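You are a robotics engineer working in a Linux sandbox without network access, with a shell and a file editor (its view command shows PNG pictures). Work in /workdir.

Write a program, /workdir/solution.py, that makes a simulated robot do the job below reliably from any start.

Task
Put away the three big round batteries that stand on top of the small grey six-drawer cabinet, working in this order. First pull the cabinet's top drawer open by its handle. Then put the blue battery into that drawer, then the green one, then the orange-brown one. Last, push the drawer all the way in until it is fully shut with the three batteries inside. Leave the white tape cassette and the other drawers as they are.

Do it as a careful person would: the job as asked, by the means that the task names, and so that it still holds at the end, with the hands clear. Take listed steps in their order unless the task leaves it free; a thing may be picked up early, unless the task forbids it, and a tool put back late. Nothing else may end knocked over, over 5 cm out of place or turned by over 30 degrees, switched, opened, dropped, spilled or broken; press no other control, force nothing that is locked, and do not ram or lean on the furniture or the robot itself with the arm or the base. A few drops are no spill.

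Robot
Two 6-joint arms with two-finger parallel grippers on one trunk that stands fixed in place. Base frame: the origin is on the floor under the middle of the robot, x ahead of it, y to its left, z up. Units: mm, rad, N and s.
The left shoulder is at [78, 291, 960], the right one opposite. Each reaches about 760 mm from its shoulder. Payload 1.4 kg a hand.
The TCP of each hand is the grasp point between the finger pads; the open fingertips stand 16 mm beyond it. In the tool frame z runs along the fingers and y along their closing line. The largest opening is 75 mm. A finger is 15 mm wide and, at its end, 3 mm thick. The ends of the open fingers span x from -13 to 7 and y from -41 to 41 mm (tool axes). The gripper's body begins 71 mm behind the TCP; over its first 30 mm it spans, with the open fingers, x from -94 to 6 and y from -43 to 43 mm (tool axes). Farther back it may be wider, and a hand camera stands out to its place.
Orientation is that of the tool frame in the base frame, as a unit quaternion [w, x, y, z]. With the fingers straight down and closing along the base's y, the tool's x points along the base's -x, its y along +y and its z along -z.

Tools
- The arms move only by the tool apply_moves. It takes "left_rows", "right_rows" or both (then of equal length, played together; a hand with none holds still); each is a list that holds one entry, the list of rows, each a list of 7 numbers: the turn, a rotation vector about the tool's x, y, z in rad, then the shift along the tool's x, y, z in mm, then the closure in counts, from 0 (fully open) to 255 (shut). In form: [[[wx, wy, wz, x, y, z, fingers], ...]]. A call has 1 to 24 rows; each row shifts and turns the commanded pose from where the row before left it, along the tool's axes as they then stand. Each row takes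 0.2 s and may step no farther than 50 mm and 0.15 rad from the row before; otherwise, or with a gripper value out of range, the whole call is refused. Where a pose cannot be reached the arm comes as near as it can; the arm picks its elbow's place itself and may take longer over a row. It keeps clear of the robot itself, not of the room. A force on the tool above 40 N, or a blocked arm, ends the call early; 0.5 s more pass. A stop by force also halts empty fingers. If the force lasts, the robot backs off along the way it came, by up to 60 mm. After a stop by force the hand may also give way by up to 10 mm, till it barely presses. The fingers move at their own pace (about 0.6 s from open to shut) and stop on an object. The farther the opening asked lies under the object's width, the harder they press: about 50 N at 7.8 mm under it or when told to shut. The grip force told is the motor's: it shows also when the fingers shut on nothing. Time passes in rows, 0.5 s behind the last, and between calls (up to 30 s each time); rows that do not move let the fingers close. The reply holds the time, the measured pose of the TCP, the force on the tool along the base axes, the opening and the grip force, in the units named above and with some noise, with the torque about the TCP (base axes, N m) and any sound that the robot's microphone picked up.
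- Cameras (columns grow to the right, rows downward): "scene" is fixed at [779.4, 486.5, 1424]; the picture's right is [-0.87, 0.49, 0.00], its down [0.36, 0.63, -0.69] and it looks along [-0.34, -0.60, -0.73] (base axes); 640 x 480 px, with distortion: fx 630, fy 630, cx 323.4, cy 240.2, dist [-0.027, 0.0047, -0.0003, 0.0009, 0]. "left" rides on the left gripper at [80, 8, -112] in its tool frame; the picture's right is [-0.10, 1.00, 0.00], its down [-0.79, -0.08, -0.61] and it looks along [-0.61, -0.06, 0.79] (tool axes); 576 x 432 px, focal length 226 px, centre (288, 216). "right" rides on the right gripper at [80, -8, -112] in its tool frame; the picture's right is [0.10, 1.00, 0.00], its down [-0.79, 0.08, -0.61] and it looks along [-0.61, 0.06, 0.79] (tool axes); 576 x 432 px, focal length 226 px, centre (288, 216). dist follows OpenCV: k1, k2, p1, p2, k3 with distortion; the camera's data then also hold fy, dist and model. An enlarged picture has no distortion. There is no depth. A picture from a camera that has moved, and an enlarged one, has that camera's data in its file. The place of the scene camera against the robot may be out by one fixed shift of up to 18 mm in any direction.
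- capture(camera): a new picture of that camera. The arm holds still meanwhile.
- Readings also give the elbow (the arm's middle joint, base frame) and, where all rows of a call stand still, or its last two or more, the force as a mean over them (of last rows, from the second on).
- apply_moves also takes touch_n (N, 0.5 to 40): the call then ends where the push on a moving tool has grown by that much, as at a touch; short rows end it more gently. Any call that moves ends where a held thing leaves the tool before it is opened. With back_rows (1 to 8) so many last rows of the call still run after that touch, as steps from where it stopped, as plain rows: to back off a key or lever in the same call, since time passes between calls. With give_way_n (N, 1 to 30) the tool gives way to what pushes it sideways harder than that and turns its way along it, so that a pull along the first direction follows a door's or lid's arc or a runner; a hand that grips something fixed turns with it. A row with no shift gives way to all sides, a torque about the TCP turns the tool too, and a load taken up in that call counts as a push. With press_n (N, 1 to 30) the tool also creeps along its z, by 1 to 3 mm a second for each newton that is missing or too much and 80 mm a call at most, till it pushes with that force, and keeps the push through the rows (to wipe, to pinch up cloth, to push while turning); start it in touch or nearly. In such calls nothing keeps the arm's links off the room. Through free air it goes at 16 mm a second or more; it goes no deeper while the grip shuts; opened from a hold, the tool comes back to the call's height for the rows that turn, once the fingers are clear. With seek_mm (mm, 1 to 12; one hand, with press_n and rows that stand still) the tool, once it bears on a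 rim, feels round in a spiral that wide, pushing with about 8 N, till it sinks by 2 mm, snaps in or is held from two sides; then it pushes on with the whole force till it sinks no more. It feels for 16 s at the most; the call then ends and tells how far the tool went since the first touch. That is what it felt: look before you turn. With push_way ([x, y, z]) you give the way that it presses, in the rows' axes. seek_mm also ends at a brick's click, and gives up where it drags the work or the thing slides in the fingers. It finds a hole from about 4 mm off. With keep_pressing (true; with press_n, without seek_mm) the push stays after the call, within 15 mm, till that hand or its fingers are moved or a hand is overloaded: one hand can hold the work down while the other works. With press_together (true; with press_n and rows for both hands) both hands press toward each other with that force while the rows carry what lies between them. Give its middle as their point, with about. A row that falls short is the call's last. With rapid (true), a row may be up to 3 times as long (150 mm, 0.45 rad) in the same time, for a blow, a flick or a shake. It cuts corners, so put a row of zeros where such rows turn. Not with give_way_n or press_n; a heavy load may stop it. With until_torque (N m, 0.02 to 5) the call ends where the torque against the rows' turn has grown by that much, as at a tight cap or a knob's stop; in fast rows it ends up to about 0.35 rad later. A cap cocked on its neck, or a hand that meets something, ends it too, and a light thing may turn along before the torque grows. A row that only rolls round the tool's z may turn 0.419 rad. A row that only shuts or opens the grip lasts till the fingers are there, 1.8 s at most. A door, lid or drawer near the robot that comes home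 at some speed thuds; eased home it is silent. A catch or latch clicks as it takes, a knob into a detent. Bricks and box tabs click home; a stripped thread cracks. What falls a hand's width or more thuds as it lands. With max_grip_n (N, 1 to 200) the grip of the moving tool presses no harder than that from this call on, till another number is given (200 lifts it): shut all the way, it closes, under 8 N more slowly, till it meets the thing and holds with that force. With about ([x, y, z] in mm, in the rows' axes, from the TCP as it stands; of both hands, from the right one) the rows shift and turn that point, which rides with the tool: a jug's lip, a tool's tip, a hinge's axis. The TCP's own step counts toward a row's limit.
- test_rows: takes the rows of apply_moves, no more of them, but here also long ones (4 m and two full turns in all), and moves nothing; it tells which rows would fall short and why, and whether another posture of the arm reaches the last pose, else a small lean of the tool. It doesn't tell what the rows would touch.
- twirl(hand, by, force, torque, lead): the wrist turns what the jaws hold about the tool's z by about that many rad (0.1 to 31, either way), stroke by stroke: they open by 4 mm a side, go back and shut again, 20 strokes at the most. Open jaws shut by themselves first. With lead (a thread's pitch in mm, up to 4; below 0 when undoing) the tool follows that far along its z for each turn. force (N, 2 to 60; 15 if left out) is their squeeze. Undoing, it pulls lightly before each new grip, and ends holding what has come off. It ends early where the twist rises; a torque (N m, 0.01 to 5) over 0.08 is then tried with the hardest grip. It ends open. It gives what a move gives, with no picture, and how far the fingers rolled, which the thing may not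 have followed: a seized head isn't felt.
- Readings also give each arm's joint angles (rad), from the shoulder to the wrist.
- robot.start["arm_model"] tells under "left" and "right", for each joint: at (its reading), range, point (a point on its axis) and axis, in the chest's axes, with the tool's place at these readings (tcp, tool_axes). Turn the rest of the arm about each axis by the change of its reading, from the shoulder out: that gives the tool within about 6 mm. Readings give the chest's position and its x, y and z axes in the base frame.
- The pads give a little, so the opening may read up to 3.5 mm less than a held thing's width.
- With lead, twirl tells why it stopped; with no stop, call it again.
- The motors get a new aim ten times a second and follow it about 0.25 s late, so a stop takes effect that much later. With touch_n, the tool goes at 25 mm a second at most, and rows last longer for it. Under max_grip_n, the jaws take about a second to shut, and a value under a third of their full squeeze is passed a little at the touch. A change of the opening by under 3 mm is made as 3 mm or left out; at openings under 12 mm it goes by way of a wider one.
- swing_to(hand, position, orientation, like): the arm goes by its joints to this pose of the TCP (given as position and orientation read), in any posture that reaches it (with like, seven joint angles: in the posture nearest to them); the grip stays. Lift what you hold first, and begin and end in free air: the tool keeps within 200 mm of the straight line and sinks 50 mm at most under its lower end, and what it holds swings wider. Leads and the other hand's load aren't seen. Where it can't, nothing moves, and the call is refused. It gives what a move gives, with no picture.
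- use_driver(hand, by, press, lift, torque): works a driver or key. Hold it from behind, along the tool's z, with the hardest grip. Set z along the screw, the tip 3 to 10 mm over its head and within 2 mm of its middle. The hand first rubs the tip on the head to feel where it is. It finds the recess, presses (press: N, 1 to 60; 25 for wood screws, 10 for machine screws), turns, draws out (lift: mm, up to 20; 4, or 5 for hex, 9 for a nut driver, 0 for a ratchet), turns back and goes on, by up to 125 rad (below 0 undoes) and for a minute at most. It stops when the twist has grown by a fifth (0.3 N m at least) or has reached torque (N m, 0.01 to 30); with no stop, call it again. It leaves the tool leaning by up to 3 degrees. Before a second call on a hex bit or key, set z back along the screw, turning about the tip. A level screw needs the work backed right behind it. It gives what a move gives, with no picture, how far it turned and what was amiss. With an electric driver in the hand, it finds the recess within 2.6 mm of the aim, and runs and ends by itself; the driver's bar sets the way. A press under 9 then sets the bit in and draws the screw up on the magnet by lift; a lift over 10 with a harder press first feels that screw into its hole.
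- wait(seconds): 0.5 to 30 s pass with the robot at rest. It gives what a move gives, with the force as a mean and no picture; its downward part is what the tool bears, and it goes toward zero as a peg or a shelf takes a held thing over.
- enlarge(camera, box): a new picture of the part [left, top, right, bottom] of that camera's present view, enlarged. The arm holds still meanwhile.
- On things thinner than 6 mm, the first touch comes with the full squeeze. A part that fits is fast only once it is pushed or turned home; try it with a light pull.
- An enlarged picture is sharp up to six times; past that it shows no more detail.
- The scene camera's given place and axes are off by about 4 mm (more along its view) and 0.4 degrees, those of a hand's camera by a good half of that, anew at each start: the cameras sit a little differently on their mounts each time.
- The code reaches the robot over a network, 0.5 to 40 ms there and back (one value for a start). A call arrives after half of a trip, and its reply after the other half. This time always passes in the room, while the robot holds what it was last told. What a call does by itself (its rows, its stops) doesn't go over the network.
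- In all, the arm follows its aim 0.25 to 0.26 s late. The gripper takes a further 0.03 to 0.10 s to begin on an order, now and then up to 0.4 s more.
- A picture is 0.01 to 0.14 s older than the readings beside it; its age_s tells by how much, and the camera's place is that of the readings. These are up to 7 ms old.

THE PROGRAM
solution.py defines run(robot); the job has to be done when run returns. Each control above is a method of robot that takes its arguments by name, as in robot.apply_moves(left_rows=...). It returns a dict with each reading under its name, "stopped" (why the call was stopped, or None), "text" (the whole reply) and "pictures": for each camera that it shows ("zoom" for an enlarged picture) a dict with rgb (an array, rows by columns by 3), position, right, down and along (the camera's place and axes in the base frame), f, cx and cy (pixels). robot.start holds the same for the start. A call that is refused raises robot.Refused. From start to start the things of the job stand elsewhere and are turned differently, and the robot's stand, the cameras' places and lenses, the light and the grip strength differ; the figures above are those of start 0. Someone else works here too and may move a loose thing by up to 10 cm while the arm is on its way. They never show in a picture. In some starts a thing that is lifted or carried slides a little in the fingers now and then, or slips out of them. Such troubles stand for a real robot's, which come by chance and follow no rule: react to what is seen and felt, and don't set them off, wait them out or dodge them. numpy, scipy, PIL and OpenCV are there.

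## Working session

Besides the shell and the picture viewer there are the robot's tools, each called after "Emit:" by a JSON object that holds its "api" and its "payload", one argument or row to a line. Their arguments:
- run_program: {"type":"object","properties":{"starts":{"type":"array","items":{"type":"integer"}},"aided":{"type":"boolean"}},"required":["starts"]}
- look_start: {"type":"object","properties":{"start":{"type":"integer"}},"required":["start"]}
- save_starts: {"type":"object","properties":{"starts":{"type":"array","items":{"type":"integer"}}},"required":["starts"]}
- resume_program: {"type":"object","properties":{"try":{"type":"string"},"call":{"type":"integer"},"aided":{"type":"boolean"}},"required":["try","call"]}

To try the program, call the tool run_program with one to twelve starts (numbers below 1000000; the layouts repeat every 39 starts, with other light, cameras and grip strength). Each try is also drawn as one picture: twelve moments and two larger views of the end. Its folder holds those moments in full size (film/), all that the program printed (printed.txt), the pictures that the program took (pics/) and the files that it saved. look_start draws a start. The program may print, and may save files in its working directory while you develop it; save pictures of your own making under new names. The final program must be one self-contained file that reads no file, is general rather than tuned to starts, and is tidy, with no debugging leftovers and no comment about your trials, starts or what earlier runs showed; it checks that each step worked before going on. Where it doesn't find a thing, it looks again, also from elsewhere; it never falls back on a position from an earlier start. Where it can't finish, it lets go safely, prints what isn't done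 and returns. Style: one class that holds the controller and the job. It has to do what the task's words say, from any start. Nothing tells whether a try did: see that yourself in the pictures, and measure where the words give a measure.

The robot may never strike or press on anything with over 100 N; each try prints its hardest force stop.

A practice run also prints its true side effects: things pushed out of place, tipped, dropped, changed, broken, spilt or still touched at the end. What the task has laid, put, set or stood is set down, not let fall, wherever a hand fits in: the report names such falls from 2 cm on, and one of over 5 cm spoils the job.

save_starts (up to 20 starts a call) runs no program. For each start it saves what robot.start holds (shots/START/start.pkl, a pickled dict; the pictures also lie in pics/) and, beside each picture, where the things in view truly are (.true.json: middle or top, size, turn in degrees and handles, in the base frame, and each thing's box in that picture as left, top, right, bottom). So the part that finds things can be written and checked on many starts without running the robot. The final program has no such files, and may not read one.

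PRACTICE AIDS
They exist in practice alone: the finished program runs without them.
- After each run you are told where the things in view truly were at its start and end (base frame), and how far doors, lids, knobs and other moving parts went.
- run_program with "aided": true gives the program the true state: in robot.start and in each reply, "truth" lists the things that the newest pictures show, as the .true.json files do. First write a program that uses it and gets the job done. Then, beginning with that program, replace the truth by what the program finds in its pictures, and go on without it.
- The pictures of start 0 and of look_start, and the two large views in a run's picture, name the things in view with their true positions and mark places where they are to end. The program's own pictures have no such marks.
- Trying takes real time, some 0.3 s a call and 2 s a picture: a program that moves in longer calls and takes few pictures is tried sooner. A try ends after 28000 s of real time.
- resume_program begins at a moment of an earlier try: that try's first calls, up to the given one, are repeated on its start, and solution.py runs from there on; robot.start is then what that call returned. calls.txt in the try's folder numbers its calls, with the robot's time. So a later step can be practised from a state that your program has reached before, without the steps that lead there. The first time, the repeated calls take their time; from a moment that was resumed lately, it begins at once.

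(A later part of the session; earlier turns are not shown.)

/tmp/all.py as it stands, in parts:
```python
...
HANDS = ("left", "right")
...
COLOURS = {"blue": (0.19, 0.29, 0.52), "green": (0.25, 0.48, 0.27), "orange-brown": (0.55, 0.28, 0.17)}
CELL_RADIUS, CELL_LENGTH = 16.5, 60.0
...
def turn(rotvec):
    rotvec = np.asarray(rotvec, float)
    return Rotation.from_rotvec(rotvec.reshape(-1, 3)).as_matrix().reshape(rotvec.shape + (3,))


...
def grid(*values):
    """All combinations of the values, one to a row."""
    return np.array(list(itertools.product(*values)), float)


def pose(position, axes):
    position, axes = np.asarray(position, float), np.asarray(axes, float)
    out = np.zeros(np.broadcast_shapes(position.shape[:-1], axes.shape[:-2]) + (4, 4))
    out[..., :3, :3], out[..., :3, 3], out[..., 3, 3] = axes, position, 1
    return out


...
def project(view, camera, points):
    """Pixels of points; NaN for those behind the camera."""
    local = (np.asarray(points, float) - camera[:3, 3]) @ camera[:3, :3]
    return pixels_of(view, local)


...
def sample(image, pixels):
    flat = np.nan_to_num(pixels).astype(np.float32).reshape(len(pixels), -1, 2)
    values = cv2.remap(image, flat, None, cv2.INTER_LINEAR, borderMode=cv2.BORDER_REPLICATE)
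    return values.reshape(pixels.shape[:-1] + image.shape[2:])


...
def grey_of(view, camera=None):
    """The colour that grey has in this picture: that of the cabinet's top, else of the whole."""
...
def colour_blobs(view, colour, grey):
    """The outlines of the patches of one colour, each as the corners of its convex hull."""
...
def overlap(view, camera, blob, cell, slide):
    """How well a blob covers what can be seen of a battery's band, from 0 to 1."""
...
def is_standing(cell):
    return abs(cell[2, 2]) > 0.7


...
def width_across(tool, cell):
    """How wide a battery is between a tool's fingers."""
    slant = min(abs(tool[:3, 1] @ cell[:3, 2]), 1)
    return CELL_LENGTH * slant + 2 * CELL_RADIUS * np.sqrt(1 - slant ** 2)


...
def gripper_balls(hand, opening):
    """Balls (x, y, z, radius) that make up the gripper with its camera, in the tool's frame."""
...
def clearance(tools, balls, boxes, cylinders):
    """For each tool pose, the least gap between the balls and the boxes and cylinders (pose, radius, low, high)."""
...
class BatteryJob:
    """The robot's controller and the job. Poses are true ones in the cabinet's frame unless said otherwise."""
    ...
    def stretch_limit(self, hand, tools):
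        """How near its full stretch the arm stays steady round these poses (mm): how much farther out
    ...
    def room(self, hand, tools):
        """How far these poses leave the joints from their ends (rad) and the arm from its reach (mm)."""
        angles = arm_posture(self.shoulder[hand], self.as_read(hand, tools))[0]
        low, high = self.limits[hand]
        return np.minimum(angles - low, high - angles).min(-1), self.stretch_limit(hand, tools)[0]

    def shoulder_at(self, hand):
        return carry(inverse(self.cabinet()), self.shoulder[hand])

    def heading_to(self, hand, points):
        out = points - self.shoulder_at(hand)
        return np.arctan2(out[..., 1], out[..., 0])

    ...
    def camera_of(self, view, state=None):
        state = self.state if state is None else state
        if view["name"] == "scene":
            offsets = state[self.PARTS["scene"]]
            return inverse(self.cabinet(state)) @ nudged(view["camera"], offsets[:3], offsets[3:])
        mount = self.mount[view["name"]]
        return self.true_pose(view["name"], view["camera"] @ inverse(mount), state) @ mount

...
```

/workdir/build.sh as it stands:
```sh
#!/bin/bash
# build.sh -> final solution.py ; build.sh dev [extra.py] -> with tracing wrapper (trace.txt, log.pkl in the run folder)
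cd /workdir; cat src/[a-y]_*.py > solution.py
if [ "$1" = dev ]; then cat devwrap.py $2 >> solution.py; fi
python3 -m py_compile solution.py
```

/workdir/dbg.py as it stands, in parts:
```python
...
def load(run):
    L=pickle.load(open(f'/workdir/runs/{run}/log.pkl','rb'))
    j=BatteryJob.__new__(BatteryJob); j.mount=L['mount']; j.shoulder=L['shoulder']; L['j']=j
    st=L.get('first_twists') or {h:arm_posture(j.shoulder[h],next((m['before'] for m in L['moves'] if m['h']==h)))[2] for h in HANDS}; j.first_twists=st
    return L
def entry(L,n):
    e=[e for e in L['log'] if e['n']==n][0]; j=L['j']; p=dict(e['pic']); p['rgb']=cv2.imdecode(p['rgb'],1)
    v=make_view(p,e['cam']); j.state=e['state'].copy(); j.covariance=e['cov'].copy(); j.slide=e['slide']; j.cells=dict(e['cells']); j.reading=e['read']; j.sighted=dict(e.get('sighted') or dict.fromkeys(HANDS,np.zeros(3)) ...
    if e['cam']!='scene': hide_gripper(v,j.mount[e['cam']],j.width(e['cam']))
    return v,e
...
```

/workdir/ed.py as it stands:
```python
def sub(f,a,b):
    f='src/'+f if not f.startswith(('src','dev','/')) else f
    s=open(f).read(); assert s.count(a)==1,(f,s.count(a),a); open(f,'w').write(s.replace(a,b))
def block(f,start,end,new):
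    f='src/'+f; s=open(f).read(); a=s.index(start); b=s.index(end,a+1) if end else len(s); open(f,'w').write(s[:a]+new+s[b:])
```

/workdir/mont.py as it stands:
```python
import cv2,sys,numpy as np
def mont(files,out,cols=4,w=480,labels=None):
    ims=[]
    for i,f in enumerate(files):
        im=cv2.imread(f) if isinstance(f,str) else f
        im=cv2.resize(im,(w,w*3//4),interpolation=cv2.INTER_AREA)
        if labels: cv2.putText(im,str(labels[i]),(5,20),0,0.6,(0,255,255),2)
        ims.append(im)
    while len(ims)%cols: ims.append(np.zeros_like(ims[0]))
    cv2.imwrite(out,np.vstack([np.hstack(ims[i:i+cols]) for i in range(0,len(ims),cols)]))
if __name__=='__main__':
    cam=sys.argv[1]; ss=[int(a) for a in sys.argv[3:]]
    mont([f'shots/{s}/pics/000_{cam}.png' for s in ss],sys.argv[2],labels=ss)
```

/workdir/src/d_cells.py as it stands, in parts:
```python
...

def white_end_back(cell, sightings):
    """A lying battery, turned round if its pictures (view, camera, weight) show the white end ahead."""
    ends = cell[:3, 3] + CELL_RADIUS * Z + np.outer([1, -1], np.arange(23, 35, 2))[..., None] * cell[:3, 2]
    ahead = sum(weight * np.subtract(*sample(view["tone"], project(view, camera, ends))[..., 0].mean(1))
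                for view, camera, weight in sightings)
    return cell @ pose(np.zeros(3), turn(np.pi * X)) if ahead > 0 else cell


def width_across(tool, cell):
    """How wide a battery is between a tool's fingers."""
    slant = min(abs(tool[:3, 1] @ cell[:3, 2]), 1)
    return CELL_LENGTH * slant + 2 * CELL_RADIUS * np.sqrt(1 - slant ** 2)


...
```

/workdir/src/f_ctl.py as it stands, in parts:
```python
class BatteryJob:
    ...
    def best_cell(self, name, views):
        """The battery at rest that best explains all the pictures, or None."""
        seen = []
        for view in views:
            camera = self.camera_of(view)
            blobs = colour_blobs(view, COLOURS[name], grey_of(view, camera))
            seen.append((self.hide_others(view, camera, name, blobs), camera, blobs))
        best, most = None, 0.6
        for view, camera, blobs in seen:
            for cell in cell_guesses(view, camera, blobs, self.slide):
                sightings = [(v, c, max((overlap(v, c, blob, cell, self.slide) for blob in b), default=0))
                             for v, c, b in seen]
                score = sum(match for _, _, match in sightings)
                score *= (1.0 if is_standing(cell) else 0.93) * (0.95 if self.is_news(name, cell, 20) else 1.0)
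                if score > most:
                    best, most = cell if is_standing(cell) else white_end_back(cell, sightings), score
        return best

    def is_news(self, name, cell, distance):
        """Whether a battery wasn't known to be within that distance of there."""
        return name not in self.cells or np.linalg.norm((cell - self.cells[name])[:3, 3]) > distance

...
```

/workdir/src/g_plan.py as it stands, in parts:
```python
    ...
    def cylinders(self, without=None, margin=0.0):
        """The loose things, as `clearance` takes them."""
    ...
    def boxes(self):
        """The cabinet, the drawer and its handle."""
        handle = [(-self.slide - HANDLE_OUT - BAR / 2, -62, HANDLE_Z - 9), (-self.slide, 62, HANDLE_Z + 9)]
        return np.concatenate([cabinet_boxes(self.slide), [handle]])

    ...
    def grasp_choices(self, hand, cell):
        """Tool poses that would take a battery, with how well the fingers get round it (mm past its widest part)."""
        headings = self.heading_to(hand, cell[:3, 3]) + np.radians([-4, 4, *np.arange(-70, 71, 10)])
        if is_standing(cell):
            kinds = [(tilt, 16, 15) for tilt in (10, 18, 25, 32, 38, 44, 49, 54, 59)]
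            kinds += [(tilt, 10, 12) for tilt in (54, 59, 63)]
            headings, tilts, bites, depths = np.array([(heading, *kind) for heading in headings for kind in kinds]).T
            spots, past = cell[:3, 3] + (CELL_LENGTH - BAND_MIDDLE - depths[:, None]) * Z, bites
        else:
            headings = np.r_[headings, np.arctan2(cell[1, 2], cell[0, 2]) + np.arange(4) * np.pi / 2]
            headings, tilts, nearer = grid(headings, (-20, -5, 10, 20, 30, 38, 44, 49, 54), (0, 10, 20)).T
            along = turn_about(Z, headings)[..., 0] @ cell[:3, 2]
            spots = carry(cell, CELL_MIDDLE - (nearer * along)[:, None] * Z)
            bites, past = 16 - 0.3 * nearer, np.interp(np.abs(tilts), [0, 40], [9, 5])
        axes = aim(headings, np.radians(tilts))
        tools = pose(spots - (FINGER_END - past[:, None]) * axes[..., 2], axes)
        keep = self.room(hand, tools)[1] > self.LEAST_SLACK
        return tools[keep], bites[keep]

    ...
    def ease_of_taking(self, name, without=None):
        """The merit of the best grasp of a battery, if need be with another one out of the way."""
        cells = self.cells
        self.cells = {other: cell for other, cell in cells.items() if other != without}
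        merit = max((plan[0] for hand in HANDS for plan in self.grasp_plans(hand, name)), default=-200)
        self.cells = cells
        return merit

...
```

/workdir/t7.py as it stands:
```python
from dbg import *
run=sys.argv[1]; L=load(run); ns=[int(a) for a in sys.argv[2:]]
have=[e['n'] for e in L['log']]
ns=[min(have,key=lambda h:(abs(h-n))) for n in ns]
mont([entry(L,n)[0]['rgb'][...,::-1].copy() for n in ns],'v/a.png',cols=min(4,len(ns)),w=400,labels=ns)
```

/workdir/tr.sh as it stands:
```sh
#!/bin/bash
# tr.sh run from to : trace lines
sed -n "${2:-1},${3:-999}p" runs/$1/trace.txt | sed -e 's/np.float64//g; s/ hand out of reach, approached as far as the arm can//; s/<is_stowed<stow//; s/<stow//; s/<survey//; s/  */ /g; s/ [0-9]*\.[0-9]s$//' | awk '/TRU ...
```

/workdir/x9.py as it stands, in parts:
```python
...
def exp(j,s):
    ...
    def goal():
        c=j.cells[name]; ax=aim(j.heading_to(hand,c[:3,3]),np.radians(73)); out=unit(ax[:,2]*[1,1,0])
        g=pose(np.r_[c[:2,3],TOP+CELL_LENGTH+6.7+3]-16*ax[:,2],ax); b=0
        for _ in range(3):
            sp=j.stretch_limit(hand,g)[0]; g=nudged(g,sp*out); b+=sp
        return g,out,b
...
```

```bash
cd /workdir; W=190 ./tr.sh 051_start45 | grep -vE "calibrate|park|travel" | grep -A26 "g\[ 50.5 -73.7" | head -34; python3 t7.py 051_start45 155 156 157 158 159 160 161 162
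```

```text
 > note_things b[-68.7 44.7 546. ] g[ 50.5 -73.7 636.4] L-72 o[ 44. 120.3 649.8] cass [199.5 -0.3 640. ]
 > plan_pick right [ 42. -76.5 642.9] az 18 tilt 54 bite 16 open 75 room 20 lim [4.2] g m108
157 195.4 r 5 move<hover<pick [ 21.8 -84.7 715.2] F [-4 -2 3] w 75.1
 > note_things b?[-68.7 44.7 546. ] g[ 53.4 -88.6 637.2] L111 o[ 46.6 123.9 650.3] cass [197.7 7. 640. ]
 > close_look True [ 24.2 -84.1 714.9] az 19 tilt 54 s [ 2.2 0.8 -1.2]
 > plan_pick right [ 45.1 -91.8 643.7] az 21 tilt 54 bite 16 open 75 room 23 lim [5.4] g m109
161 198.8 r 10 move<pick [ 51.8 -88.6 663.2] F [-6 -3 4] w 75.1
 TRUTH 161 {'slide': 243.7, 'cells': [(-67, 44, 545, 0), (58, -71, 635, 90), (45, 120, 650, 0)]}
 > close_look True [ 42.6 -91.6 665.9] az 21 tilt 56 s [-6.9 -2.2 1.5]
163 200.4 r 5 settle<pick [ 43.3 -91.5 640.9] F [0 0 1] w 75.1
 TRUTH 163 {'slide': 243.7, 'cells': [(-67, 44, 545, 0), (72, -71, 635, 90), (45, 120, 650, 0)]}
164 201.7 r 4 settle<pick [ 41.6 -93.1 637.9] F [-7 -3 6] w 75.1
165 203.0 r 4 settle<pick [ 43. -92.9 639.6] F [-8 -2 4] w 75.1
166 204.3 r 4 settle<pick [ 43. -93.2 639.8] F [-2 0 1] w 75.1
167 206.1 r 4 grip<shut_on<pick [ 42.8 -94.7 639.7] F [-6 -2 4] w 0.0
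 TRUTH 167 {'slide': 243.7, 'cells': [(-67, 44, 545, 0), (92, -59, 635, 90), (45, 120, 650, 0)]}
168 207.8 r 4 grip<shut_on<pick [ 43.7 -94.1 640.6] F [-1 0 2] w 75.1
 > measure_slide 244.0
 > note_things b[-68.6 44. 546. ] g[ 95.3 -55.8 636.3] L-114 o[ 44.2 121.1 649.7] cass [200.1 1.2 640. ]
 > plan_pick None
 > measure_slide 244.0
 > note_things b[-68.5 44.7 546. ] g[ 94.8 -55.5 636.3] L-114 o[ 43.9 121. 649.7] cass [200.8 -0.8 640. ]
 > plan_pick None
 > measure_slide 244.0
 > note_things b[-68.5 44.6 546. ] g[ 94.6 -55.6 636.3] L-114 o[ 44. 121. 649.7] cass [200.2 -0.8 640. ]
 > plan_pick None
 > measure_slide 244.0
```

View /workdir/v/a.png

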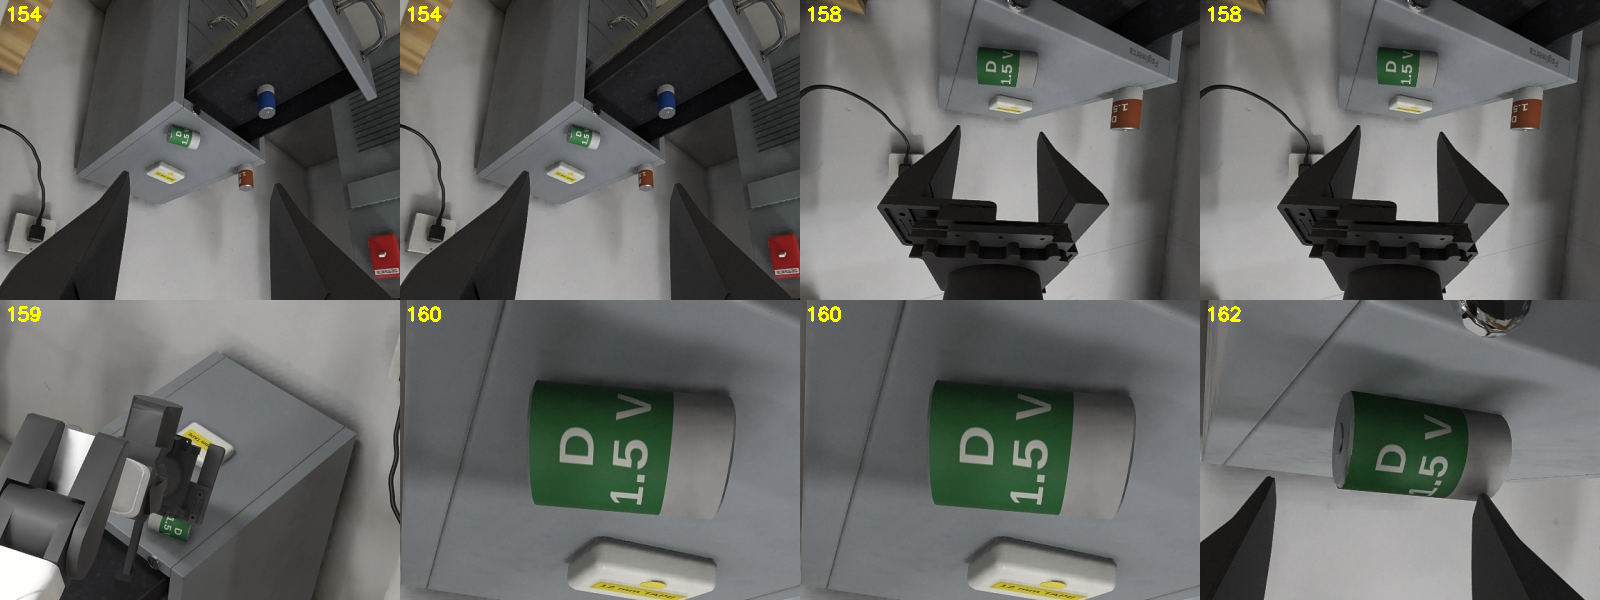

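```bash
cd /workdir; cat > t13.py <<'EOF'
from dbg import *
for run in ['049_start46','051_start45','051_start46','051_start59','051_start60','051_start61']:
    L=load(run); j=L['j']; out=[]; seen=set()
    for k,e in enumerate(L['log'][:-4]):
        tc=e['truth'].get('cells') or []
        if len(tc)!=3 or 'still_held' in e['st']: continue
        for i,name in enumerate(COLOURS):
            if tc[i][3]<85 or tc[i][2]<600: continue
            nx=[x['cells'][name] for x in L['log'][k:k+4] if name in x['cells'] and not is_standing(x['cells'][name]) and np.linalg.norm(x['cells'][name][:2,3]-tc[i][:2])<12]
            key=(tc[i],e['cam'],e['st'])
            if not nx or key in seen: continue
            seen.add(key); c=nx[0]; ax=c[:3,2]*np.sign((c[:3,3]-tc[i][:3])[:2]@c[:2,2])
            v,_=entry(L,e['n']); j.state=L['log'][k+1]['state']; cam=j.camera_of(v)
            blobs=colour_blobs(v,COLOURS[name],grey_of(v,cam)); m=max((overlap(v,cam,b,c,j.slide) for b in blobs),default=0)
            if m<0.4: continue
            ends=c[:3,3]+CELL_RADIUS*Z+np.outer([1,-1],np.arange(23,35,2))[...,None]*ax
            t=sample(v['tone'],project(v,cam,ends)).mean(1); d=t[1]-t[0]
            out.append(f"{e['cam'][0]}{'H' if 'pick' in e['st'] else ''} {d[0]:.2f}/{d[1]:.2f}")
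    print(run,*out,sep=' | ')
EOF
python3 t13.py
cat > /tmp/t.py <<'EOF'
from dbg import *
def job(run,n):
    L=load(run); j=L['j']; entry(L,min((e['n'] for e in L['log']),key=lambda h:abs(h-n)))
    st=pickle.load(open('/workdir/shots/0/start.pkl','rb')); j0=BatteryJob(SimpleNamespace(start=st)); j.limits=j0.limits; j.misses=[]; j.moved=[]; j.cassette=None
    return j
EOF
cp /tmp/t.py jb.py; cat > t14.py <<'EOF'
from jb import *
j=job('051_start46',100); j.cassette=np.array([281,42,640.]); c=j.cells['blue']
for h in HANDS:
    T,b=j.grasp_choices(h,c); print(h,len(T),np.linalg.norm((c[:3,3]-j.shoulder_at(h))[:2]),np.degrees(j.heading_to(h,c[:3,3])),j.stretch_limit(h,T[:1]) if len(T) else '')
    for t in T:
        if width_across(t,c)<63: print(np.round(np.degrees([np.arctan2(-t[0,1],t[1,1]),np.arccos(-t[2,2])])),round(width_across(t,c)),j.room(h,t),clearance(t,gripper_balls(h,75),[],j.cylinders('blue')),clearance(t,gripper_balls(h,75),j.boxes(),[]))
print([j.ease_of_taking('blue',o) for o in (None,'green','orange-brown')])
EOF
python3 t14.py
```

```text
049_start46 | l 0.49/0.05 | r 0.46/0.14
051_start45 | r 0.60/0.07 | rH 0.20/0.06 | sH -0.22/0.04 | rH 0.15/0.07 | l 0.30/-0.00 | r 0.24/0.04
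051_start46 | l 0.60/0.33 | r 0.40/0.12
051_start59 | s 0.55/0.06 | r 0.50/0.06 | rH 0.49/0.05 | sH 0.58/0.06 | rH 0.51/0.05 | rH 0.04/0.17 | r 0.18/0.03
051_start60 | s 1.03/0.05 | l 0.89/0.03 | r 0.48/-0.02 | rH 0.46/0.02 | sH 0.72/0.03 | rH 0.49/0.01 | rH 0.92/0.03 | r -0.74/-0.57 | s 0.36/0.05 | l 0.95/-0.06 | r 0.48/0.03 | rH 0.54/0.08 | sH 0.29/0.04 | rH 0.44/0.06 | rH 0.13/-0.27 | s 0.70/0.08 | l 0.75/0.09 | r 0.37/0.07 | lH 0.55/0.06 | sH -0.65/0.10 | lH -0.63/-0.07 | lH 0.34/0.02
051_start61
left 0 712.761177504503 -29.95914436407464 
right 0 666.47276355428 21.480661111901462 
[-200, -200, -200]
```

```bash
cd /workdir; cat > /tmp/e.py <<'EOF'
from ed import *
block('d_cells.py','def white_end_back','def width_across','''def white_end_back(cell, sightings, known):
    """A lying battery, turned round if its pictures (view, camera, weight) and what is known of its axis
    put the bright, white end ahead."""
    ends = cell[:3, 3] + CELL_RADIUS * Z + np.outer([1, -1], np.arange(23, 35, 2))[..., None] * cell[:3, 2]
    ahead = -0.7 * known @ cell[:3, 2]
    for view, camera, weight in sightings:
        front, back = sample(view["tone"], project(view, camera, ends))[..., 0].mean(1)
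        ahead += weight * np.clip(front - back, -0.5, 0.5)
    return cell @ pose(np.zeros(3), turn(np.pi * X)) if ahead > 0 else cell


''')
sub('f_ctl.py','''                score *= (1.0 if is_standing(cell) else 0.93) * (0.95 if self.is_news(name, cell, 20) else 1.0)
                if score > most:
                    best, most = cell if is_standing(cell) else white_end_back(cell, sightings), score
''','''                known = np.zeros(3) if self.is_news(name, cell, 20) else self.cells[name][:3, 2]
                score *= (1.0 if is_standing(cell) else 0.93) * (1.0 if known.any() else 0.95)
                if score > most:
                    best, most = cell if is_standing(cell) else white_end_back(cell, sightings, known), score
''')
sub('g_plan.py','''grid(headings, (-20, -5, 10, 20, 30, 38, 44, 49, 54), (0, 10, 20)).T''','''grid(headings, (-20, -5, 10, 20, 30, 38, 44, 49, 54, 57, 62, 68), (0, 12, 24)).T''')
sub('g_plan.py','''            bites, past = 16 - 0.3 * nearer, np.interp(np.abs(tilts), [0, 40], [9, 5])
''','''            past = np.interp(np.abs(tilts), [0, 40], [9, 5]) - 0.4 * nearer * (np.abs(along) < 0.5)
            bites = 16 - 0.25 * nearer
''')
EOF
python3 /tmp/e.py; python3 t14.py;  for s in 59 60; do echo == $s; W=150 ./tr.sh 051_start$s | grep -E "TOPPLE|plan_pick|plan_carry|close_look|still_held|grip|TRUTH" | grep -A100 TOPPLE | awk '/TRUTH/{l=$0; next} {if(l&&/plan_pick|grip/)print l; if(/plan_pick|grip/)l=""; print}' | head -44; done
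```

```text
left 14 712.761177504503 -29.95914436407464 (array([7.2]), array([8.1]))
[-34.  62.] 59 (np.float64(0.43103994612377283), np.float64(7.236504127489092)) 6.036380767822266 -11.5557861328125
[-34.  68.] 59 (np.float64(0.37417421701944087), np.float64(6.133127398448119)) 6.564861297607422 -27.92645263671875
[-34.  68.] 59 (np.float64(0.4138654309016183), np.float64(13.808241878320285)) 3.636859893798828 -22.605133056640625
[-50.  68.] 47 (np.float64(0.37488370812083116), np.float64(5.06556834319847)) 13.333295822143555 4.277740478515625
[-40.  62.] 55 (np.float64(0.42453787721924874), np.float64(5.7876278475647025)) 7.217720031738281 -8.33447265625
[-40.  68.] 55 (np.float64(0.36511115528214), np.float64(4.298072557753108)) 8.059772491455078 -23.2017822265625
[-40.  68.] 55 (np.float64(0.40795237966746534), np.float64(12.245536973384771)) 5.567426681518555 -14.794418334960938
[-30.  62.] 61 (np.float64(0.4296098694852344), np.float64(7.075206972925872)) 6.05711555480957 -11.5557861328125
[-30.  68.] 61 (np.float64(0.37430519073889856), np.float64(6.245230759827407)) 7.7468109130859375 -27.92645263671875
[-30.  68.] 61 (np.float64(0.4127632122283207), np.float64(13.683147891557349)) 2.940723419189453 -23.90569305419922
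right 60 666.47276355428 21.480661111901462 (array([4.7]), array([8.9]))
[25. 54.] 60 (np.float64(0.472089611101004), np.float64(4.203512914536493)) 9.342002868652344 13.33111572265625
[25. 57.] 60 (np.float64(0.45579650451217524), np.float64(5.756090032943231)) 10.867509841918945 4.832763671875
[25. 57.] 60 (np.float64(0.48815375377005177), np.float64(10.344099799320727)) 7.92010498046875 7.447021484375
[25. 62.] 60 (np.float64(0.43318639146865934), np.float64(8.984796511890906)) 12.061544418334961 -11.5557861328125
[25. 62.] 60 (np.float64(0.46305091805214493), np.float64(13.693393556804946)) 8.865501403808594 -9.30230712890625
[25. 62.] 60 (np.float64(0.49068056150834627), np.float64(18.40342108465279)) 6.0166473388671875 -7.048828125
[25. 68.] 60 (np.float64(0.41487192125805494), np.float64(14.746211761333804)) 10.254411697387695 -26.069725036621094
[25. 68.] 60 (np.float64(0.44066943085583565), np.float64(19.492826446889428)) 7.1041412353515625 -22.084861755371094
[25. 68.] 60 (np.float64(0.46474404840697425), np.float64(24.240952228086712)) 4.100065231323242 -19.6055908203125
[21. 54.] 62 (np.float64(0.4761964435385817), np.float64(4.9048903120978835)) 11.790782928466797 13.33111572265625
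[21. 57.] 62 (np.float64(0.45930218377713494), np.float64(6.400195074823774)) 12.092729568481445 4.832763671875
[21. 57.] 62 (np.float64(0.491674135985682), np.float64(11.060598882937033)) 10.957874298095703 7.635520935058594
[21. 62.] 62 (np.float64(0.43602898147527425), np.float64(9.576446608744472)) 12.273778915405273 -11.5557861328125
[21. 62.] 62 (np.float64(0.4659672291716084), np.float64(14.357897649034957)) 10.804561614990234 -9.30230712890625
[21. 62.] 62 (np.float64(0.49367104878761214), np.float64(19.140316685492287)) 9.86819839477539 -6.532734394073486
[21. 68.] 62 (np.float64(0.41739431616621125), np.float64(15.357840315405113)) 11.013280868530273 -23.2017822265625
[21. 68.] 62 (np.float64(0.4432800739029923), np.float64(20.17679779016739)) 9.789302825927734 -21.4036865234375
[21. 68.] 62 (np.float64(0.4674340913429824), np.float64(24.996765025302086)) 5.767242431640625 -17.50090789794922
[25. 54.] 60 (np.float64(0.4726867539013624), np.float64(4.303822886368373)) 9.457342147827148 13.33111572265625
[25. 57.] 60 (np.float64(0.4563158233212965), np.float64(5.849685433676537)) 10.88621711730957 4.832763671875
[25. 57.] 60 (np.float64(0.48866539087607874), np.float64(10.44701964066764)) 8.086824417114258 7.447021484375
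[25. 62.] 60 (np.float64(0.43361782816140115), np.float64(9.072560032662725)) 12.001974105834961 -11.5557861328125
[25. 62.] 60 (np.float64(0.4634826517581816), np.float64(13.790416587546183)) 8.944110870361328 -9.30230712890625
[25. 62.] 60 (np.float64(0.4911154846231276), np.float64(18.50987013168718)) 6.267675399780273 -7.048828125
[25. 68.] 60 (np.float64(0.41525441480786696), np.float64(14.837192712889273)) 10.239252090454102 -25.597579956054688
[25. 68.] 60 (np.float64(0.44105631761873965), np.float64(19.593099573696254)) 7.247966766357422 -21.567764282226562
[25. 68.] 60 (np.float64(0.4651362228504423), np.float64(24.3506831026198)) 4.145606994628906 -19.6055908203125
[np.float64(61.870056594794065), np.float64(68.23458873493192), np.float64(61.870056594794065)]
== 59
 > TOPPLE 270.0
 > still_held False
 TRUTH 69 {'slide': 223.4, 'cells': [(111, -25, 650, 0), (191, 26, 650, 0), (64, 30, 650, 0)]}
 > plan_pick right [110.9 -26.1 664.9] az -21 tilt 44 bite 16 open 75 room 16 lim [2.3] b m139
 > close_look True [ 95.4 -20.4 717.8] az -21 tilt 44 s [-0.5 -0.6 -1.4]
 > plan_pick right [111.4 -25.3 664.8] az -21 tilt 44 bite 16 open 75 room 13 lim [2.3] b m138
 > close_look True [112.3 -24.3 674.9] az -21 tilt 44 s [ 0.1 0.8 -1.9]
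88 103.6 r 4 grip<shut_on<pick [109.8 -25.9 661.7] F [3 2 0] w 31.4
 > still_held True [2.3 1.5 3.2] tilt -43.5
 > plan_carry [-82.8 -29.1 556.6] az 67 tilt 44 via [ 11.9 -78.6 683.1] cell [-84. -28. 546.]
 > still_held True [2.5 1.7 2.7] tilt -43.7
 TRUTH 100 {'slide': 223.4, 'cells': [(-81, -24, 546, 1), (191, 26, 650, 0), (64, 30, 650, 0)]}
101 123.0 r 4 grip<set_down<put [-79.8 -26.3 557. ] F [0 0 0] w 54.3
 TRUTH 101 {'slide': 223.4, 'cells': [(-81, -24, 545, 0), (191, 26, 650, 0), (64, 30, 650, 0)]}
 > plan_pick right [185.8 23. 670.6] az 21 tilt 63 bite 10 open 75 room 7 lim [2.3] g m115
 > close_look True [167.8 15.2 734.5] az 21 tilt 63 s [ 2.7 1.3 -1.7]
 > plan_pick right [188.6 25. 670.8] az 21 tilt 63 bite 10 open 75 room 5 lim [2.6] g m114
 > close_look True [191.9 24.5 681.6] az 21 tilt 63 s [ 4.7 1.1 -2. ]
121 145.5 r 4 grip<shut_on<pick [189.5 25.3 670.7] F [-8 -4 4] w 31.5
 > TOPPLE 285.0
 TRUTH 126 {'slide': 223.4, 'cells': [(-81, -24, 545, 0), (175, 29, 657, 35), (64, 30, 650, 0)]}
127 156.6 r 4 grip [181.5 14.4 678.4] F [ 2 0 -1] w 74.7
 TRUTH 129 {'slide': 223.4, 'cells': [(-81, -24, 545, 0), (122, 7, 635, 90), (64, 30, 650, 0)]}
 > plan_pick right [115.1 11.7 644.2] az -9 tilt 44 bite 16 open 75 room 7 lim [2.3] g m67
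 > plan_pick right [ 63.1 29.5 664.7] az 22 tilt 32 bite 16 open 75 room 27 lim [2.3] o m143
 > close_look True [ 52.2 23.1 718.5] az 22 tilt 31 s [-0.2 -0.5 -0.1]
 > plan_pick right [ 64.8 31. 664.5] az 22 tilt 32 bite 16 open 75 room 25 lim [2.3] o m143
 > close_look True [ 67.7 31.6 672.3] az 22 tilt 32 s [ 1.1 0.4 -2.4]
147 184.9 r 4 grip<shut_on<pick [ 64.7 31.3 664. ] F [-7 -3 3] w 32.1
 > still_held True [4.7 1.5 4.7] tilt -32.4
 > plan_carry [ 40.2 -102.1 663.2] az -36 tilt 32 via [ 48.2 -37.6 685.9] cell [ 40. -100. 650.]
 > still_held True [4.7 1.5 4.7] tilt -32.4
 TRUTH 159 {'slide': 223.4, 'cells': [(-81, -24, 545, 0), (122, 7, 635, 90), (47, -99, 650, 0)]}
160 202.0 r 4 grip<set_down<put [ 44.4 -99.7 665.1] F [2 0 0] w 54.1
 > plan_pick right [114.4 12.5 643.6] az -5 tilt 49 bite 16 open 75 room 23 lim [2.3] g m93
 > close_look True [ 97.2 12.5 714.3] az -5 tilt 49 s [ 2.1 -0.5 -1.2]
 > plan_pick right [114.2 5.6 644.6] az 1 tilt 44 bite 16 open 75 room 20 lim [2.3] g m94
 > close_look True [115.7 9.2 655.7] az 1 tilt 44 s [ 2.2 1.8 -0.3]
177 224.3 r 4 grip<shut_on<pick [115.9 5.5 644.9] F [0 0 1] w 59.9
 > still_held True [ 1.7 -6.2 10.1] tilt -126.4
 > plan_carry [-145.6 -21.9 541.2] az 1 tilt 41 via [-20.2 -10.7 667.7] cell [-140.1 -21.3 532.5] L-89
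 > still_held True [ 2.6 -6.4 9.2] tilt -126.4
 TRUTH 189 {'slide': 223.3, 'cells': [(-81, -24, 545, 0), (-129, -16, 531, 90), (47, -99, 650, 0)]}
190 244.0 r 4 grip<set_down<put [-141.2 -18. 543. ] F [0 0 0] w 74.9
== 60
 > TOPPLE 119.99999999999999
 TRUTH 58 {'slide': 242.2, 'cells': [(58, -109, 659, 34), (75, -14, 650, 0), (147, 116, 650, 0)]}
59 78.2 r 4 grip [ 56.1 -100.1 669.9] F [-1 -1 0] w 75.1
 TRUTH 61 {'slide': 242.2, 'cells': [(42, -84, 635, 90), (75, -14, 650, 0), (147, 116, 650, 0)]}
 > plan_pick right [ 36.2 -83.5 644.9] az 29 tilt 38 bite 16 open 75 room 46 lim [2.3] b m112
 > close_look True [ 26.4 -90.3 711.9] az 29 tilt 38 s [ 2. 1.6 -1.7]
 > plan_pick right [ 35.8 -85.8 645.1] az 28 tilt 38 bite 16 open 75 room 49 lim [2.8] b m112
 > close_look True [ 36.5 -87.8 652.2] az 28 tilt 38 s [ 3.1 1.2 -0.9]
80 106.1 r 4 grip<shut_on<pick [ 34.9 -86. 641.9] F [2 1 1] w 59.6
 > still_held True [-3.1 7. 10.3] tilt 79.5
 > plan_carry [ 41.3 -111. 643. ] az 58 tilt 36 via [ 33. -100.3 665.3] cell [ 45.7 -103.6 636.5] L148
 > still_held True [-3.3 6.9 10.5] tilt 79.5
 TRUTH 95 {'slide': 242.2, 'cells': [(51, -103, 636, 90), (75, -14, 650, 0), (147, 116, 650, 0)]}
96 126.2 r 4 grip<set_down<put [ 44.8 -110.2 643.5] F [0 1 0] w 74.5
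 TRUTH 96 {'slide': 242.2, 'cells': [(51, -103, 635, 90), (75, -14, 650, 0), (147, 116, 650, 0)]}
 > plan_pick right [ 45.3 -99.6 644.9] az -22 tilt 38 bite 16 open 75 room 20 lim [2.3] b m115
 > close_look True [ 30.4 -95.8 717.6] az -22 tilt 38 s [-2.1 1.1 1.7]
 > plan_pick right [ 46.3 -100.7 644.9] az -22 tilt 38 bite 16 open 75 room 18 lim [2.3] b m116
 > close_look True [ 41.5 -96.6 649.4] az -22 tilt 38 s [-7.3 5.3 1.2]
112 147.1 r 4 grip<shut_on<pick [ 47.7 -100.6 645.6] F [-6 -1 3] w 30.4
 > still_held True [ 6.2 -0. 6.6] tilt 51.9
 > plan_carry [-69.9 -41.2 541.5] az 68 tilt 38 via [-16.4 -73. 668.5] cell [-67.5 -35.8 532.5] L-112
 > still_held True [ 6.2 -0. 6.6] tilt 51.9
 TRUTH 127 {'slide': 242.2, 'cells': [(-68, -45, 531, 89), (75, -14, 650, 0), (147, 116, 650, 0)]}
128 170.9 r 4 grip<set_down<put [-66.5 -39.7 538.1] F [0 0 0] w 54.4
 TRUTH 128 {'slide': 242.2, 'cells': [(-67, -45, 531, 90), (75, -14, 650, 0), (147, 116, 650, 0)]}
 > plan_pick right [ 74.5 -14.3 664.7] az 20 tilt 49 bite 16 open 75 room 25 lim [2.3] g m140
 > close_look True [ 54.4 -22. 709. ] az 20 tilt 48 s [-0.8 1.1 -0.9]
 > plan_pick right [ 75.2 -11.9 664.8] az 20 tilt 49 bite 16 open 75 room 24 lim [2.3] g m140
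 > close_look True [ 77.5 -11.1 667.6] az 20 tilt 49 s [ 1.4 2.2 -1.9]
150 196.9 r 4 grip<shut_on<pick [ 75.4 -11.7 665.2] F [-2 -1 1] w 32.0
 > TOPPLE 119.99999999999999
 TRUTH 156 {'slide': 242.2, 'cells': [(-67, -45, 531, 90), (67, -23, 654, 35), (147, 116, 650, 0)]}
157 210.0 r 4 grip [ 62.9 -13.9 666.3] F [-1 0 1] w 74.5
 TRUTH 159 {'slide': 242.2, 'cells': [(-67, -45, 531, 90), (63, 5, 635, 90), (147, 116, 650, 0)]}
 > plan_pick left [ 57.5 7.7 642.8] az -48 tilt 54 bite 16 open 75 room 17 lim [2.3] g m108
 > close_look True [ 41.9 24. 709. ] az -48 tilt 53 s [ 0.1 -2.6 1.8]
 > plan_pick left [ 59.7 1.2 641.5] az -39 tilt 54 bite 16 open 75 room 18 lim [2.3] g m105
 > close_look True [ 60. 5.6 648.2] az -39 tilt 54 s [-1.8 0.9 0.3]
174 235.0 l 4 grip<shut_on<pick [ 60. 1.2 641.6] F [-3 3 4] w 30.4
 > still_held True [ 3. -0. 6.4] tilt 35.8
 > plan_carry [-112.1 17.4 538.7] az -87 tilt 54 via [-32.4 12.6 667.1] cell [-111.6 7.3 532.5] L93
 > still_held True [ 3. -0. 6.4] tilt 35.8
 TRUTH 189 {'slide': 242.2, 'cells': [(-67, -45, 531, 90), (-107, 19, 532, 91), (147, 116, 650, 0)]}
```

```bash
cd /workdir; ls -d runs/050*; cat runs/050*/printed.txt | cut -c1-900; sed -i 's/^OPEN,PRESS,DOWN=.*/OPEN,PRESS,DOWN=8.0,48.0,1.0/; s/np.radians(73)/np.radians(70)/' x9.py; ./build.sh dev x9.py
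```

```text
runs/050_start50
runs/050_start55
orange-brown True bite -3.4 margin 5.8
at corner -5.7,0.9,-0.4 cell 0,0,0 t0 Fz0.7 | press corner -5.8,1.2,-0.7 cell 0,0,0 t0 Fz0.5 | press corner -5.4,1.0,-1.1 cell 0,0,0 t0 Fz0.0 | press corner -5.8,0.8,-1.0 cell 0,0,0 t0 Fz1.2 | pull corner -11.2,1.4,-0.4 cell 0,0,0 t0 Fz-0.8 | pull corner -26.2,1.3,-18.2 cell 0,0,0 t0 Fz-0.5 | pull corner -30.5,1.2,-16.9 cell 0,0,0 t0 Fz-3.2 | pull corner -36.5,1.8,-16.2 cell 0,0,0 t0 Fz-1.1 | pull corner -40.8,1.6,-14.3 cell 0,0,0 t0 Fz-3.1 | pull corner -47.1,1.4,-13.4 cell 0,0,0 t0 Fz-2.5 | end corner -59.6,1.5,2.3 cell 0,0,0 t0 Fz-4.3 | green True bite 13.8 margin 3.7
at corner 13.4,0.6,0.7 cell 0,0,0 t0 Fz-0.3 | press corner 13.1,1.1,0.5 cell 0,0,0 t0 Fz-2.1 | press corner 12.8,1.1,0.2 cell 0,0,0 t0 Fz0.3 | press corner 11.9,1.1,0.5 cell 0,0,0 t0 Fz-1.7 | pull corner 7.2,1.9,0.4 cell 0,0,0 t0 Fz-2.7 | pull corner 0.6,2.0,0.4 cell 0,0,0 t0 Fz-2.8 | pull corner -4.7,2.3,0.3 cell 0,0,0 t0 Fz-2.4 | pull corner -10.3,2.6,-0.2 cell 0,0,0 t0 Fz-2.4 | pull corner -22.7,2.0,-11.9 cell 0,0,0 t0 Fz-3.4 | pull corner -27.3,1.9,-11.6 cell 0,0,0 t0 Fz-3.2 | end corner -39.0,2.6,9.2 cell 1,-66,0 t0 Fz-3.9 | 
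```

Emit:
{"api": "run_program", "payload": {
  "starts": [19,50],
  "aided": true
}}

```text
start 19: the program ran to its end; ended at 53 s after 38 calls; force stops 0; side effects: none; picture: runs/052_start19/film.png
truly, at the start (base frame, mm): top manuals cabinet drawer middle [698.0, -20.0, 537.0], slid to 0.0 (shut 0.0, open 315.0); d cell middle [757.0, -75.0, 650.0], turned -73.0 degrees; d cell middle [664.0, -126.0, 650.0], turned -136.0 degrees; d cell middle [662.0, -45.0, 650.0], turned -52.0 degrees; dehumidifier power button middle [612.0, -465.0, 920.0], slid to -0.0 (shut 0.0, open 4.0)
truly, at the end (base frame, mm): top manuals cabinet drawer middle [698.0, -20.0, 537.0], slid to 0.0 (shut 0.0, open 315.0); d cell middle [733.0, -16.0, 650.0], turned -75.0 degrees; d cell middle [644.0, -132.0, 650.0], turned -135.0 degrees; d cell middle [662.0, -45.0, 650.0], turned -52.0 degrees; new label tape cassette middle [830.0, -20.0, 630.0], turned 90.0 degrees; second manuals cabinet drawer middle [698.0, -20.0, 441.0], slid to 0.0 (shut 0.0, open 315.0); dehumidifier cord middle [881.0, -300.0, 684.0]; furnace service switch middle [475.0, 548.0, 780.0], turned to 50.0 degrees (shut 0.0, open 50.0); dehumidifier plug middle [956.0, -230.0, 800.0], turned -90.0 degrees; third manuals cabinet drawer middle [698.0, -20.0, 345.0], slid to 0.0 (shut 0.0, open 315.0); furnace burner door middle [298.0, 593.0, 1160.0], turned to 0.0 degrees (shut 0.0, open 100.0); dehumidifier power button middle [612.0, -465.0, 920.0], slid to -0.0 (shut 0.0, open 4.0)
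truly, parts that move: top manuals cabinet drawer slides from 0 (shut) to 315 (open) mm: 0 at the start, 0 to 0 on the way, 0 at the end; dehumidifier power button slides from 0 (shut) to 4 (open) mm: -0 at the start, -0 to -0 on the way, -0 at the end; furnace burner door turns from 0 (shut) to 100 (open) degrees: 0 at the start, 0 to 0 on the way, 0 at the end; second manuals cabinet drawer slides from 0 (shut) to 315 (open) mm: 0 at the start, 0 to 0 on the way, 0 at the end; third manuals cabinet drawer slides from 0 (shut) to 315 (open) mm: 0 at the start, 0 to 0 on the way, 0 at the end; fourth manuals cabinet drawer slides from 0 (shut) to 315 (open) mm: 0 at the start, 0 to 0 on the way, 0 at the end; furnace service switch turns from 0 (shut) to 50 (open) degrees: 50 at the start, 50 to 50 on the way, 50 at the end
blue False bite -20.1 margin 8.6
at corner -3.1,-1.1,41.2 cell 0,0,0 t0 Fz0.8 | press corner -14.4,-1.9,20.2 cell 0,0,0 t0 Fz0.9 | press corner -28.2,-3.5,-1.6 cell 0,0,0 t0 Fz0.2 | press corner -42.5,-3.7,-19.5 cell 0,0,0 t0 Fz0.3 | pull corner -48.4,-3.7,-23.5 cell 0,0,0 t0 Fz-1.1 | pull corner -54.8,-3.9,-21.8 cell 0,0,0 t0 Fz-3.1 | pull corner -61.6,-4.0,-20.6 cell 0,0,0 t0 Fz-3.7 | pull corner -65.8,-3.7,-20.0 cell 0,0,0 t0 Fz-2.8 | pull corner -71.2,-3.8,-18.8 cell 0,0,0 t0 Fz-2.9 | pull corner -75.6,-3.3,-18.2 cell 0,0,0 t0 Fz-2.5 | end corner -86.7,-3.6,4.9 cell 0,0,0 t0 Fz-3.6 |

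start 50: the program ran to its end; ended at 75 s after 59 calls; force stops 0; side effects: none; picture: runs/052_start50/film.png
truly, at the start (base frame, mm): top manuals cabinet drawer middle [648.0, -70.0, 537.0], slid to 0.0 (shut 0.0, open 315.0); d cell middle [666.0, -43.0, 650.0], turned -78.0 degrees; d cell middle [637.0, 41.0, 650.0], turned -146.0 degrees; d cell middle [751.0, -75.0, 650.0], turned -161.0 degrees; dehumidifier power button middle [562.0, -515.0, 920.0], slid to -0.0 (shut 0.0, open 4.0)
truly, at the end (base frame, mm): top manuals cabinet drawer middle [648.0, -70.0, 537.0], slid to 0.0 (shut 0.0, open 315.0); d cell middle [666.0, -43.0, 650.0], turned -78.0 degrees; d cell middle [637.0, 41.0, 650.0], turned -146.0 degrees; d cell middle [751.0, -75.0, 650.0], turned -161.0 degrees; new label tape cassette middle [876.0, -70.0, 630.0], turned 90.0 degrees; second manuals cabinet drawer middle [648.0, -70.0, 441.0], slid to 0.0 (shut 0.0, open 315.0); dehumidifier cord middle [831.0, -350.0, 684.0]; dehumidifier plug middle [906.0, -280.0, 800.0], turned -90.0 degrees; third manuals cabinet drawer middle [648.0, -70.0, 345.0], slid to 0.0 (shut 0.0, open 315.0); furnace burner door middle [248.0, 543.0, 1160.0], turned to 0.0 degrees (shut 0.0, open 100.0); fourth manuals cabinet drawer middle [648.0, -70.0, 249.0], slid to 0.0 (shut 0.0, open 315.0)
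truly, parts that move: top manuals cabinet drawer slides from 0 (shut) to 315 (open) mm: 0 at the start, 0 to 0 on the way, 0 at the end; dehumidifier power button slides from 0 (shut) to 4 (open) mm: -0 at the start, -0 to -0 on the way, -0 at the end; furnace burner door turns from 0 (shut) to 100 (open) degrees: 0 at the start, 0 to 0 on the way, 0 at the end; second manuals cabinet drawer slides from 0 (shut) to 315 (open) mm: 0 at the start, 0 to 0 on the way, 0 at the end; third manuals cabinet drawer slides from 0 (shut) to 315 (open) mm: 0 at the start, 0 to 0 on the way, 0 at the end; fourth manuals cabinet drawer slides from 0 (shut) to 315 (open) mm: 0 at the start, 0 to 0 on the way, 0 at the end
orange-brown True bite -5.5 margin 6.1
at corner -7.0,2.1,3.5 cell 0,0,0 t0 Fz-2.3 | press corner -11.1,1.7,-1.3 cell 0,0,0 t0 Fz-1.1 | press corner -26.9,1.7,-21.4 cell 0,0,0 t0 Fz-0.8 | press corner -42.8,2.2,-39.7 cell 0,0,0 t0 Fz-0.7 | pull corner -60.7,2.5,-58.2 cell 0,0,0 t0 Fz-1.5 | pull corner -63.8,2.5,-53.4 cell 0,0,0 t0 Fz-4.3 | pull corner -69.7,2.6,-54.3 cell 0,0,0 t0 Fz-4.1 | pull corner -77.1,2.5,-55.0 cell 0,0,0 t0 Fz-3.5 | pull corner -83.9,2.6,-55.5 cell 0,0,0 t0 Fz-5.0 | pull corner -91.4,2.4,-56.7 cell 0,0,0 t0 Fz-3.4 | end corner -88.4,2.1,-12.7 cell 0,0,0 t0 Fz-2.8 |
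```

```bash
cd /workdir; cat x7.py; ls -d runs/04[234]*; for d in runs/044*; do echo $d; cut -c1-1500 $d/printed.txt | head -30; done
```

```text
def bread(j,h): return j.reading[h+'_joint angles'][3]-FOREARM_BEND
def exp(j,s):
    j.find_cabinet(); j.note_things(j.survey())
    name,hand=max(((n,min(HANDS,key=lambda h:np.linalg.norm((c[:3,3]-j.shoulder_at(h))[:2]))) for n,c in j.cells.items()),key=lambda a:np.linalg.norm((j.cells[a[0]][:3,3]-j.shoulder_at(a[1]))[:2]))
    v=j.look(hand); j.grey[hand]=grey_of(v,j.camera_of(v))
    c=j.cells[name]; ax=aim(j.heading_to(hand,c[:3,3]),np.radians(70)); out=unit(ax[:,2]*[1,1,0])
    g=pose(c[:3,3]+(CELL_LENGTH-BAND_MIDDLE-4)*Z-16*ax[:,2],ax)
    j.travel(hand,nudged(g,90*Z-60*out)); j.look(hand)
    j.move(hand,[nudged(g,25*Z-40*out)],15); j.close_look(hand,name,8); base=j.sighted[hand]
    j.shift(hand,80*out,margin=4)
    def rep():
        j.reading=s.wait(seconds=1.0); j.sighted[hand]=np.zeros(3)+rep.last; ok=j.close_look(hand,name,10); rep.last=j.sighted[hand]
        tip=carry(j.true_pose(hand),16*Z)-j.cells[name][:3,3]; a,st,_=arm_posture(j.shoulder[hand],j.command[hand]); q=j.reading[hand+'_joint angles']
        print(f"m {FULL_STRETCH-st:5.2f} b {bread(j,hand):.3f} q2 {q[1]:.3f} bite {tip@out:5.1f} z {tip[2]-23.3:5.1f}",'' if ok else '?',end=' | ')
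    rep.last=base; rep()
    for d in [1,.8,.6,.4,.3,.2,.2,.2,.2,.2,.2,.2,.2,.2,.2,.2]:
        cmd=j.command[hand]; w=cmd[:3,3]-cmd[:3,:3]@(TCP_FROM_WRIST+74*Z)
        j.play(hand,[nudged(cmd,d*unit(w-j.shoulder[hand]))],margin=-9); rep()
        if bread(j,hand)<-0.03: break
DEV_HOOK='j.run=lambda j=j,s=s: exp(j,s)'
runs/042_start33
runs/042_start72
runs/043_start0
runs/043_start39
runs/043_start78
runs/044_start11
runs/044_start19
runs/044_start11
m  4.00 b 0.247 q2 1.717 bite   2.1 z  20.3 ? | m  3.00 b 0.202 q2 1.742 bite   2.2 z  17.1 ? | m  2.20 b 0.184 q2 1.752 bite   1.5 z  15.0 ? | m  1.60 b 0.140 q2 1.784 bite  -0.8 z   6.4 ? | m  1.20 b 0.142 q2 1.784 bite  -0.9 z   6.4 ? | m  0.90 b 0.086 q2 1.813 bite  -0.0 z   5.7 ? | m  0.70 b 0.088 q2 1.813 bite  -0.1 z   5.6 ? | m  0.50 b 0.088 q2 1.813 bite  -0.1 z   5.6 ? | m  0.30 b 0.088 q2 1.812 bite  -0.2 z   5.5 ? | m  0.10 b 0.090 q2 1.812 bite  -0.2 z   5.5 ? | m -0.10 b 0.090 q2 1.812 bite  -0.2 z   5.5 ? | m -0.30 b 0.092 q2 1.812 bite  -0.2 z   5.5 ? | m -0.50 b 0.022 q2 1.789 bite  23.3 z  63.7 ? | m -0.70 b 0.031 q2 1.813 bite   9.3 z  28.3 ? | m -0.90 b 0.029 q2 1.813 bite   9.4 z  28.3 ? | m -1.10 b 0.027 q2 1.813 bite   9.4 z  28.3 ? | m -1.30 b 0.008 q2 1.850 bite  -0.2 z   4.8 ? | 
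runs/044_start19
m  4.00 b 0.207 q2 1.740 bite  -9.8 z   9.2 ? | m  3.00 b 0.177 q2 1.763 bite -11.7 z   2.8 ? | m  2.20 b 0.161 q2 1.775 bite -23.4 z   2.3  | m  1.60 b 0.114 q2 1.794 bite -25.7 z   7.4  | m  1.20 b 0.116 q2 1.794 bite -25.9 z   7.5  | m  0.90 b 0.064 q2 1.798 bite  -6.1 z  21.7  | m  0.70 b 0.046 q2 1.822 bite  -5.8 z  21.2  | m  0.50 b 0.051 q2 1.834 bite -20.3 z  -3.0  | m  0.30 b 0.058 q2 1.834 bite -23.0 z  -2.3  | m  0.10 b 0.050 q2 1.801 bite -10.3 z  28.5 ? | m -0.10 b 0.029 q2 1.836 bite  -8.7 z   0.8  | m -0.30 b 0.029 q2 1.836 bite  -8.8 z   0.7 ? | m -0.50 b 0.031 q2 1.836 bite  -8.8 z   0.6 ? | m -0.70 b 0.081 q2 1.826 bite -26.9 z  -3.8  | m -0.90 b 0.065 q2 1.796 bite -14.6 z  26.2 ? | m -1.10 b 0.065 q2 1.796 bite  -6.7 z  23.1  | m -1.30 b 0.064 q2 1.798 bite  -6.2 z  23.2  | 
```

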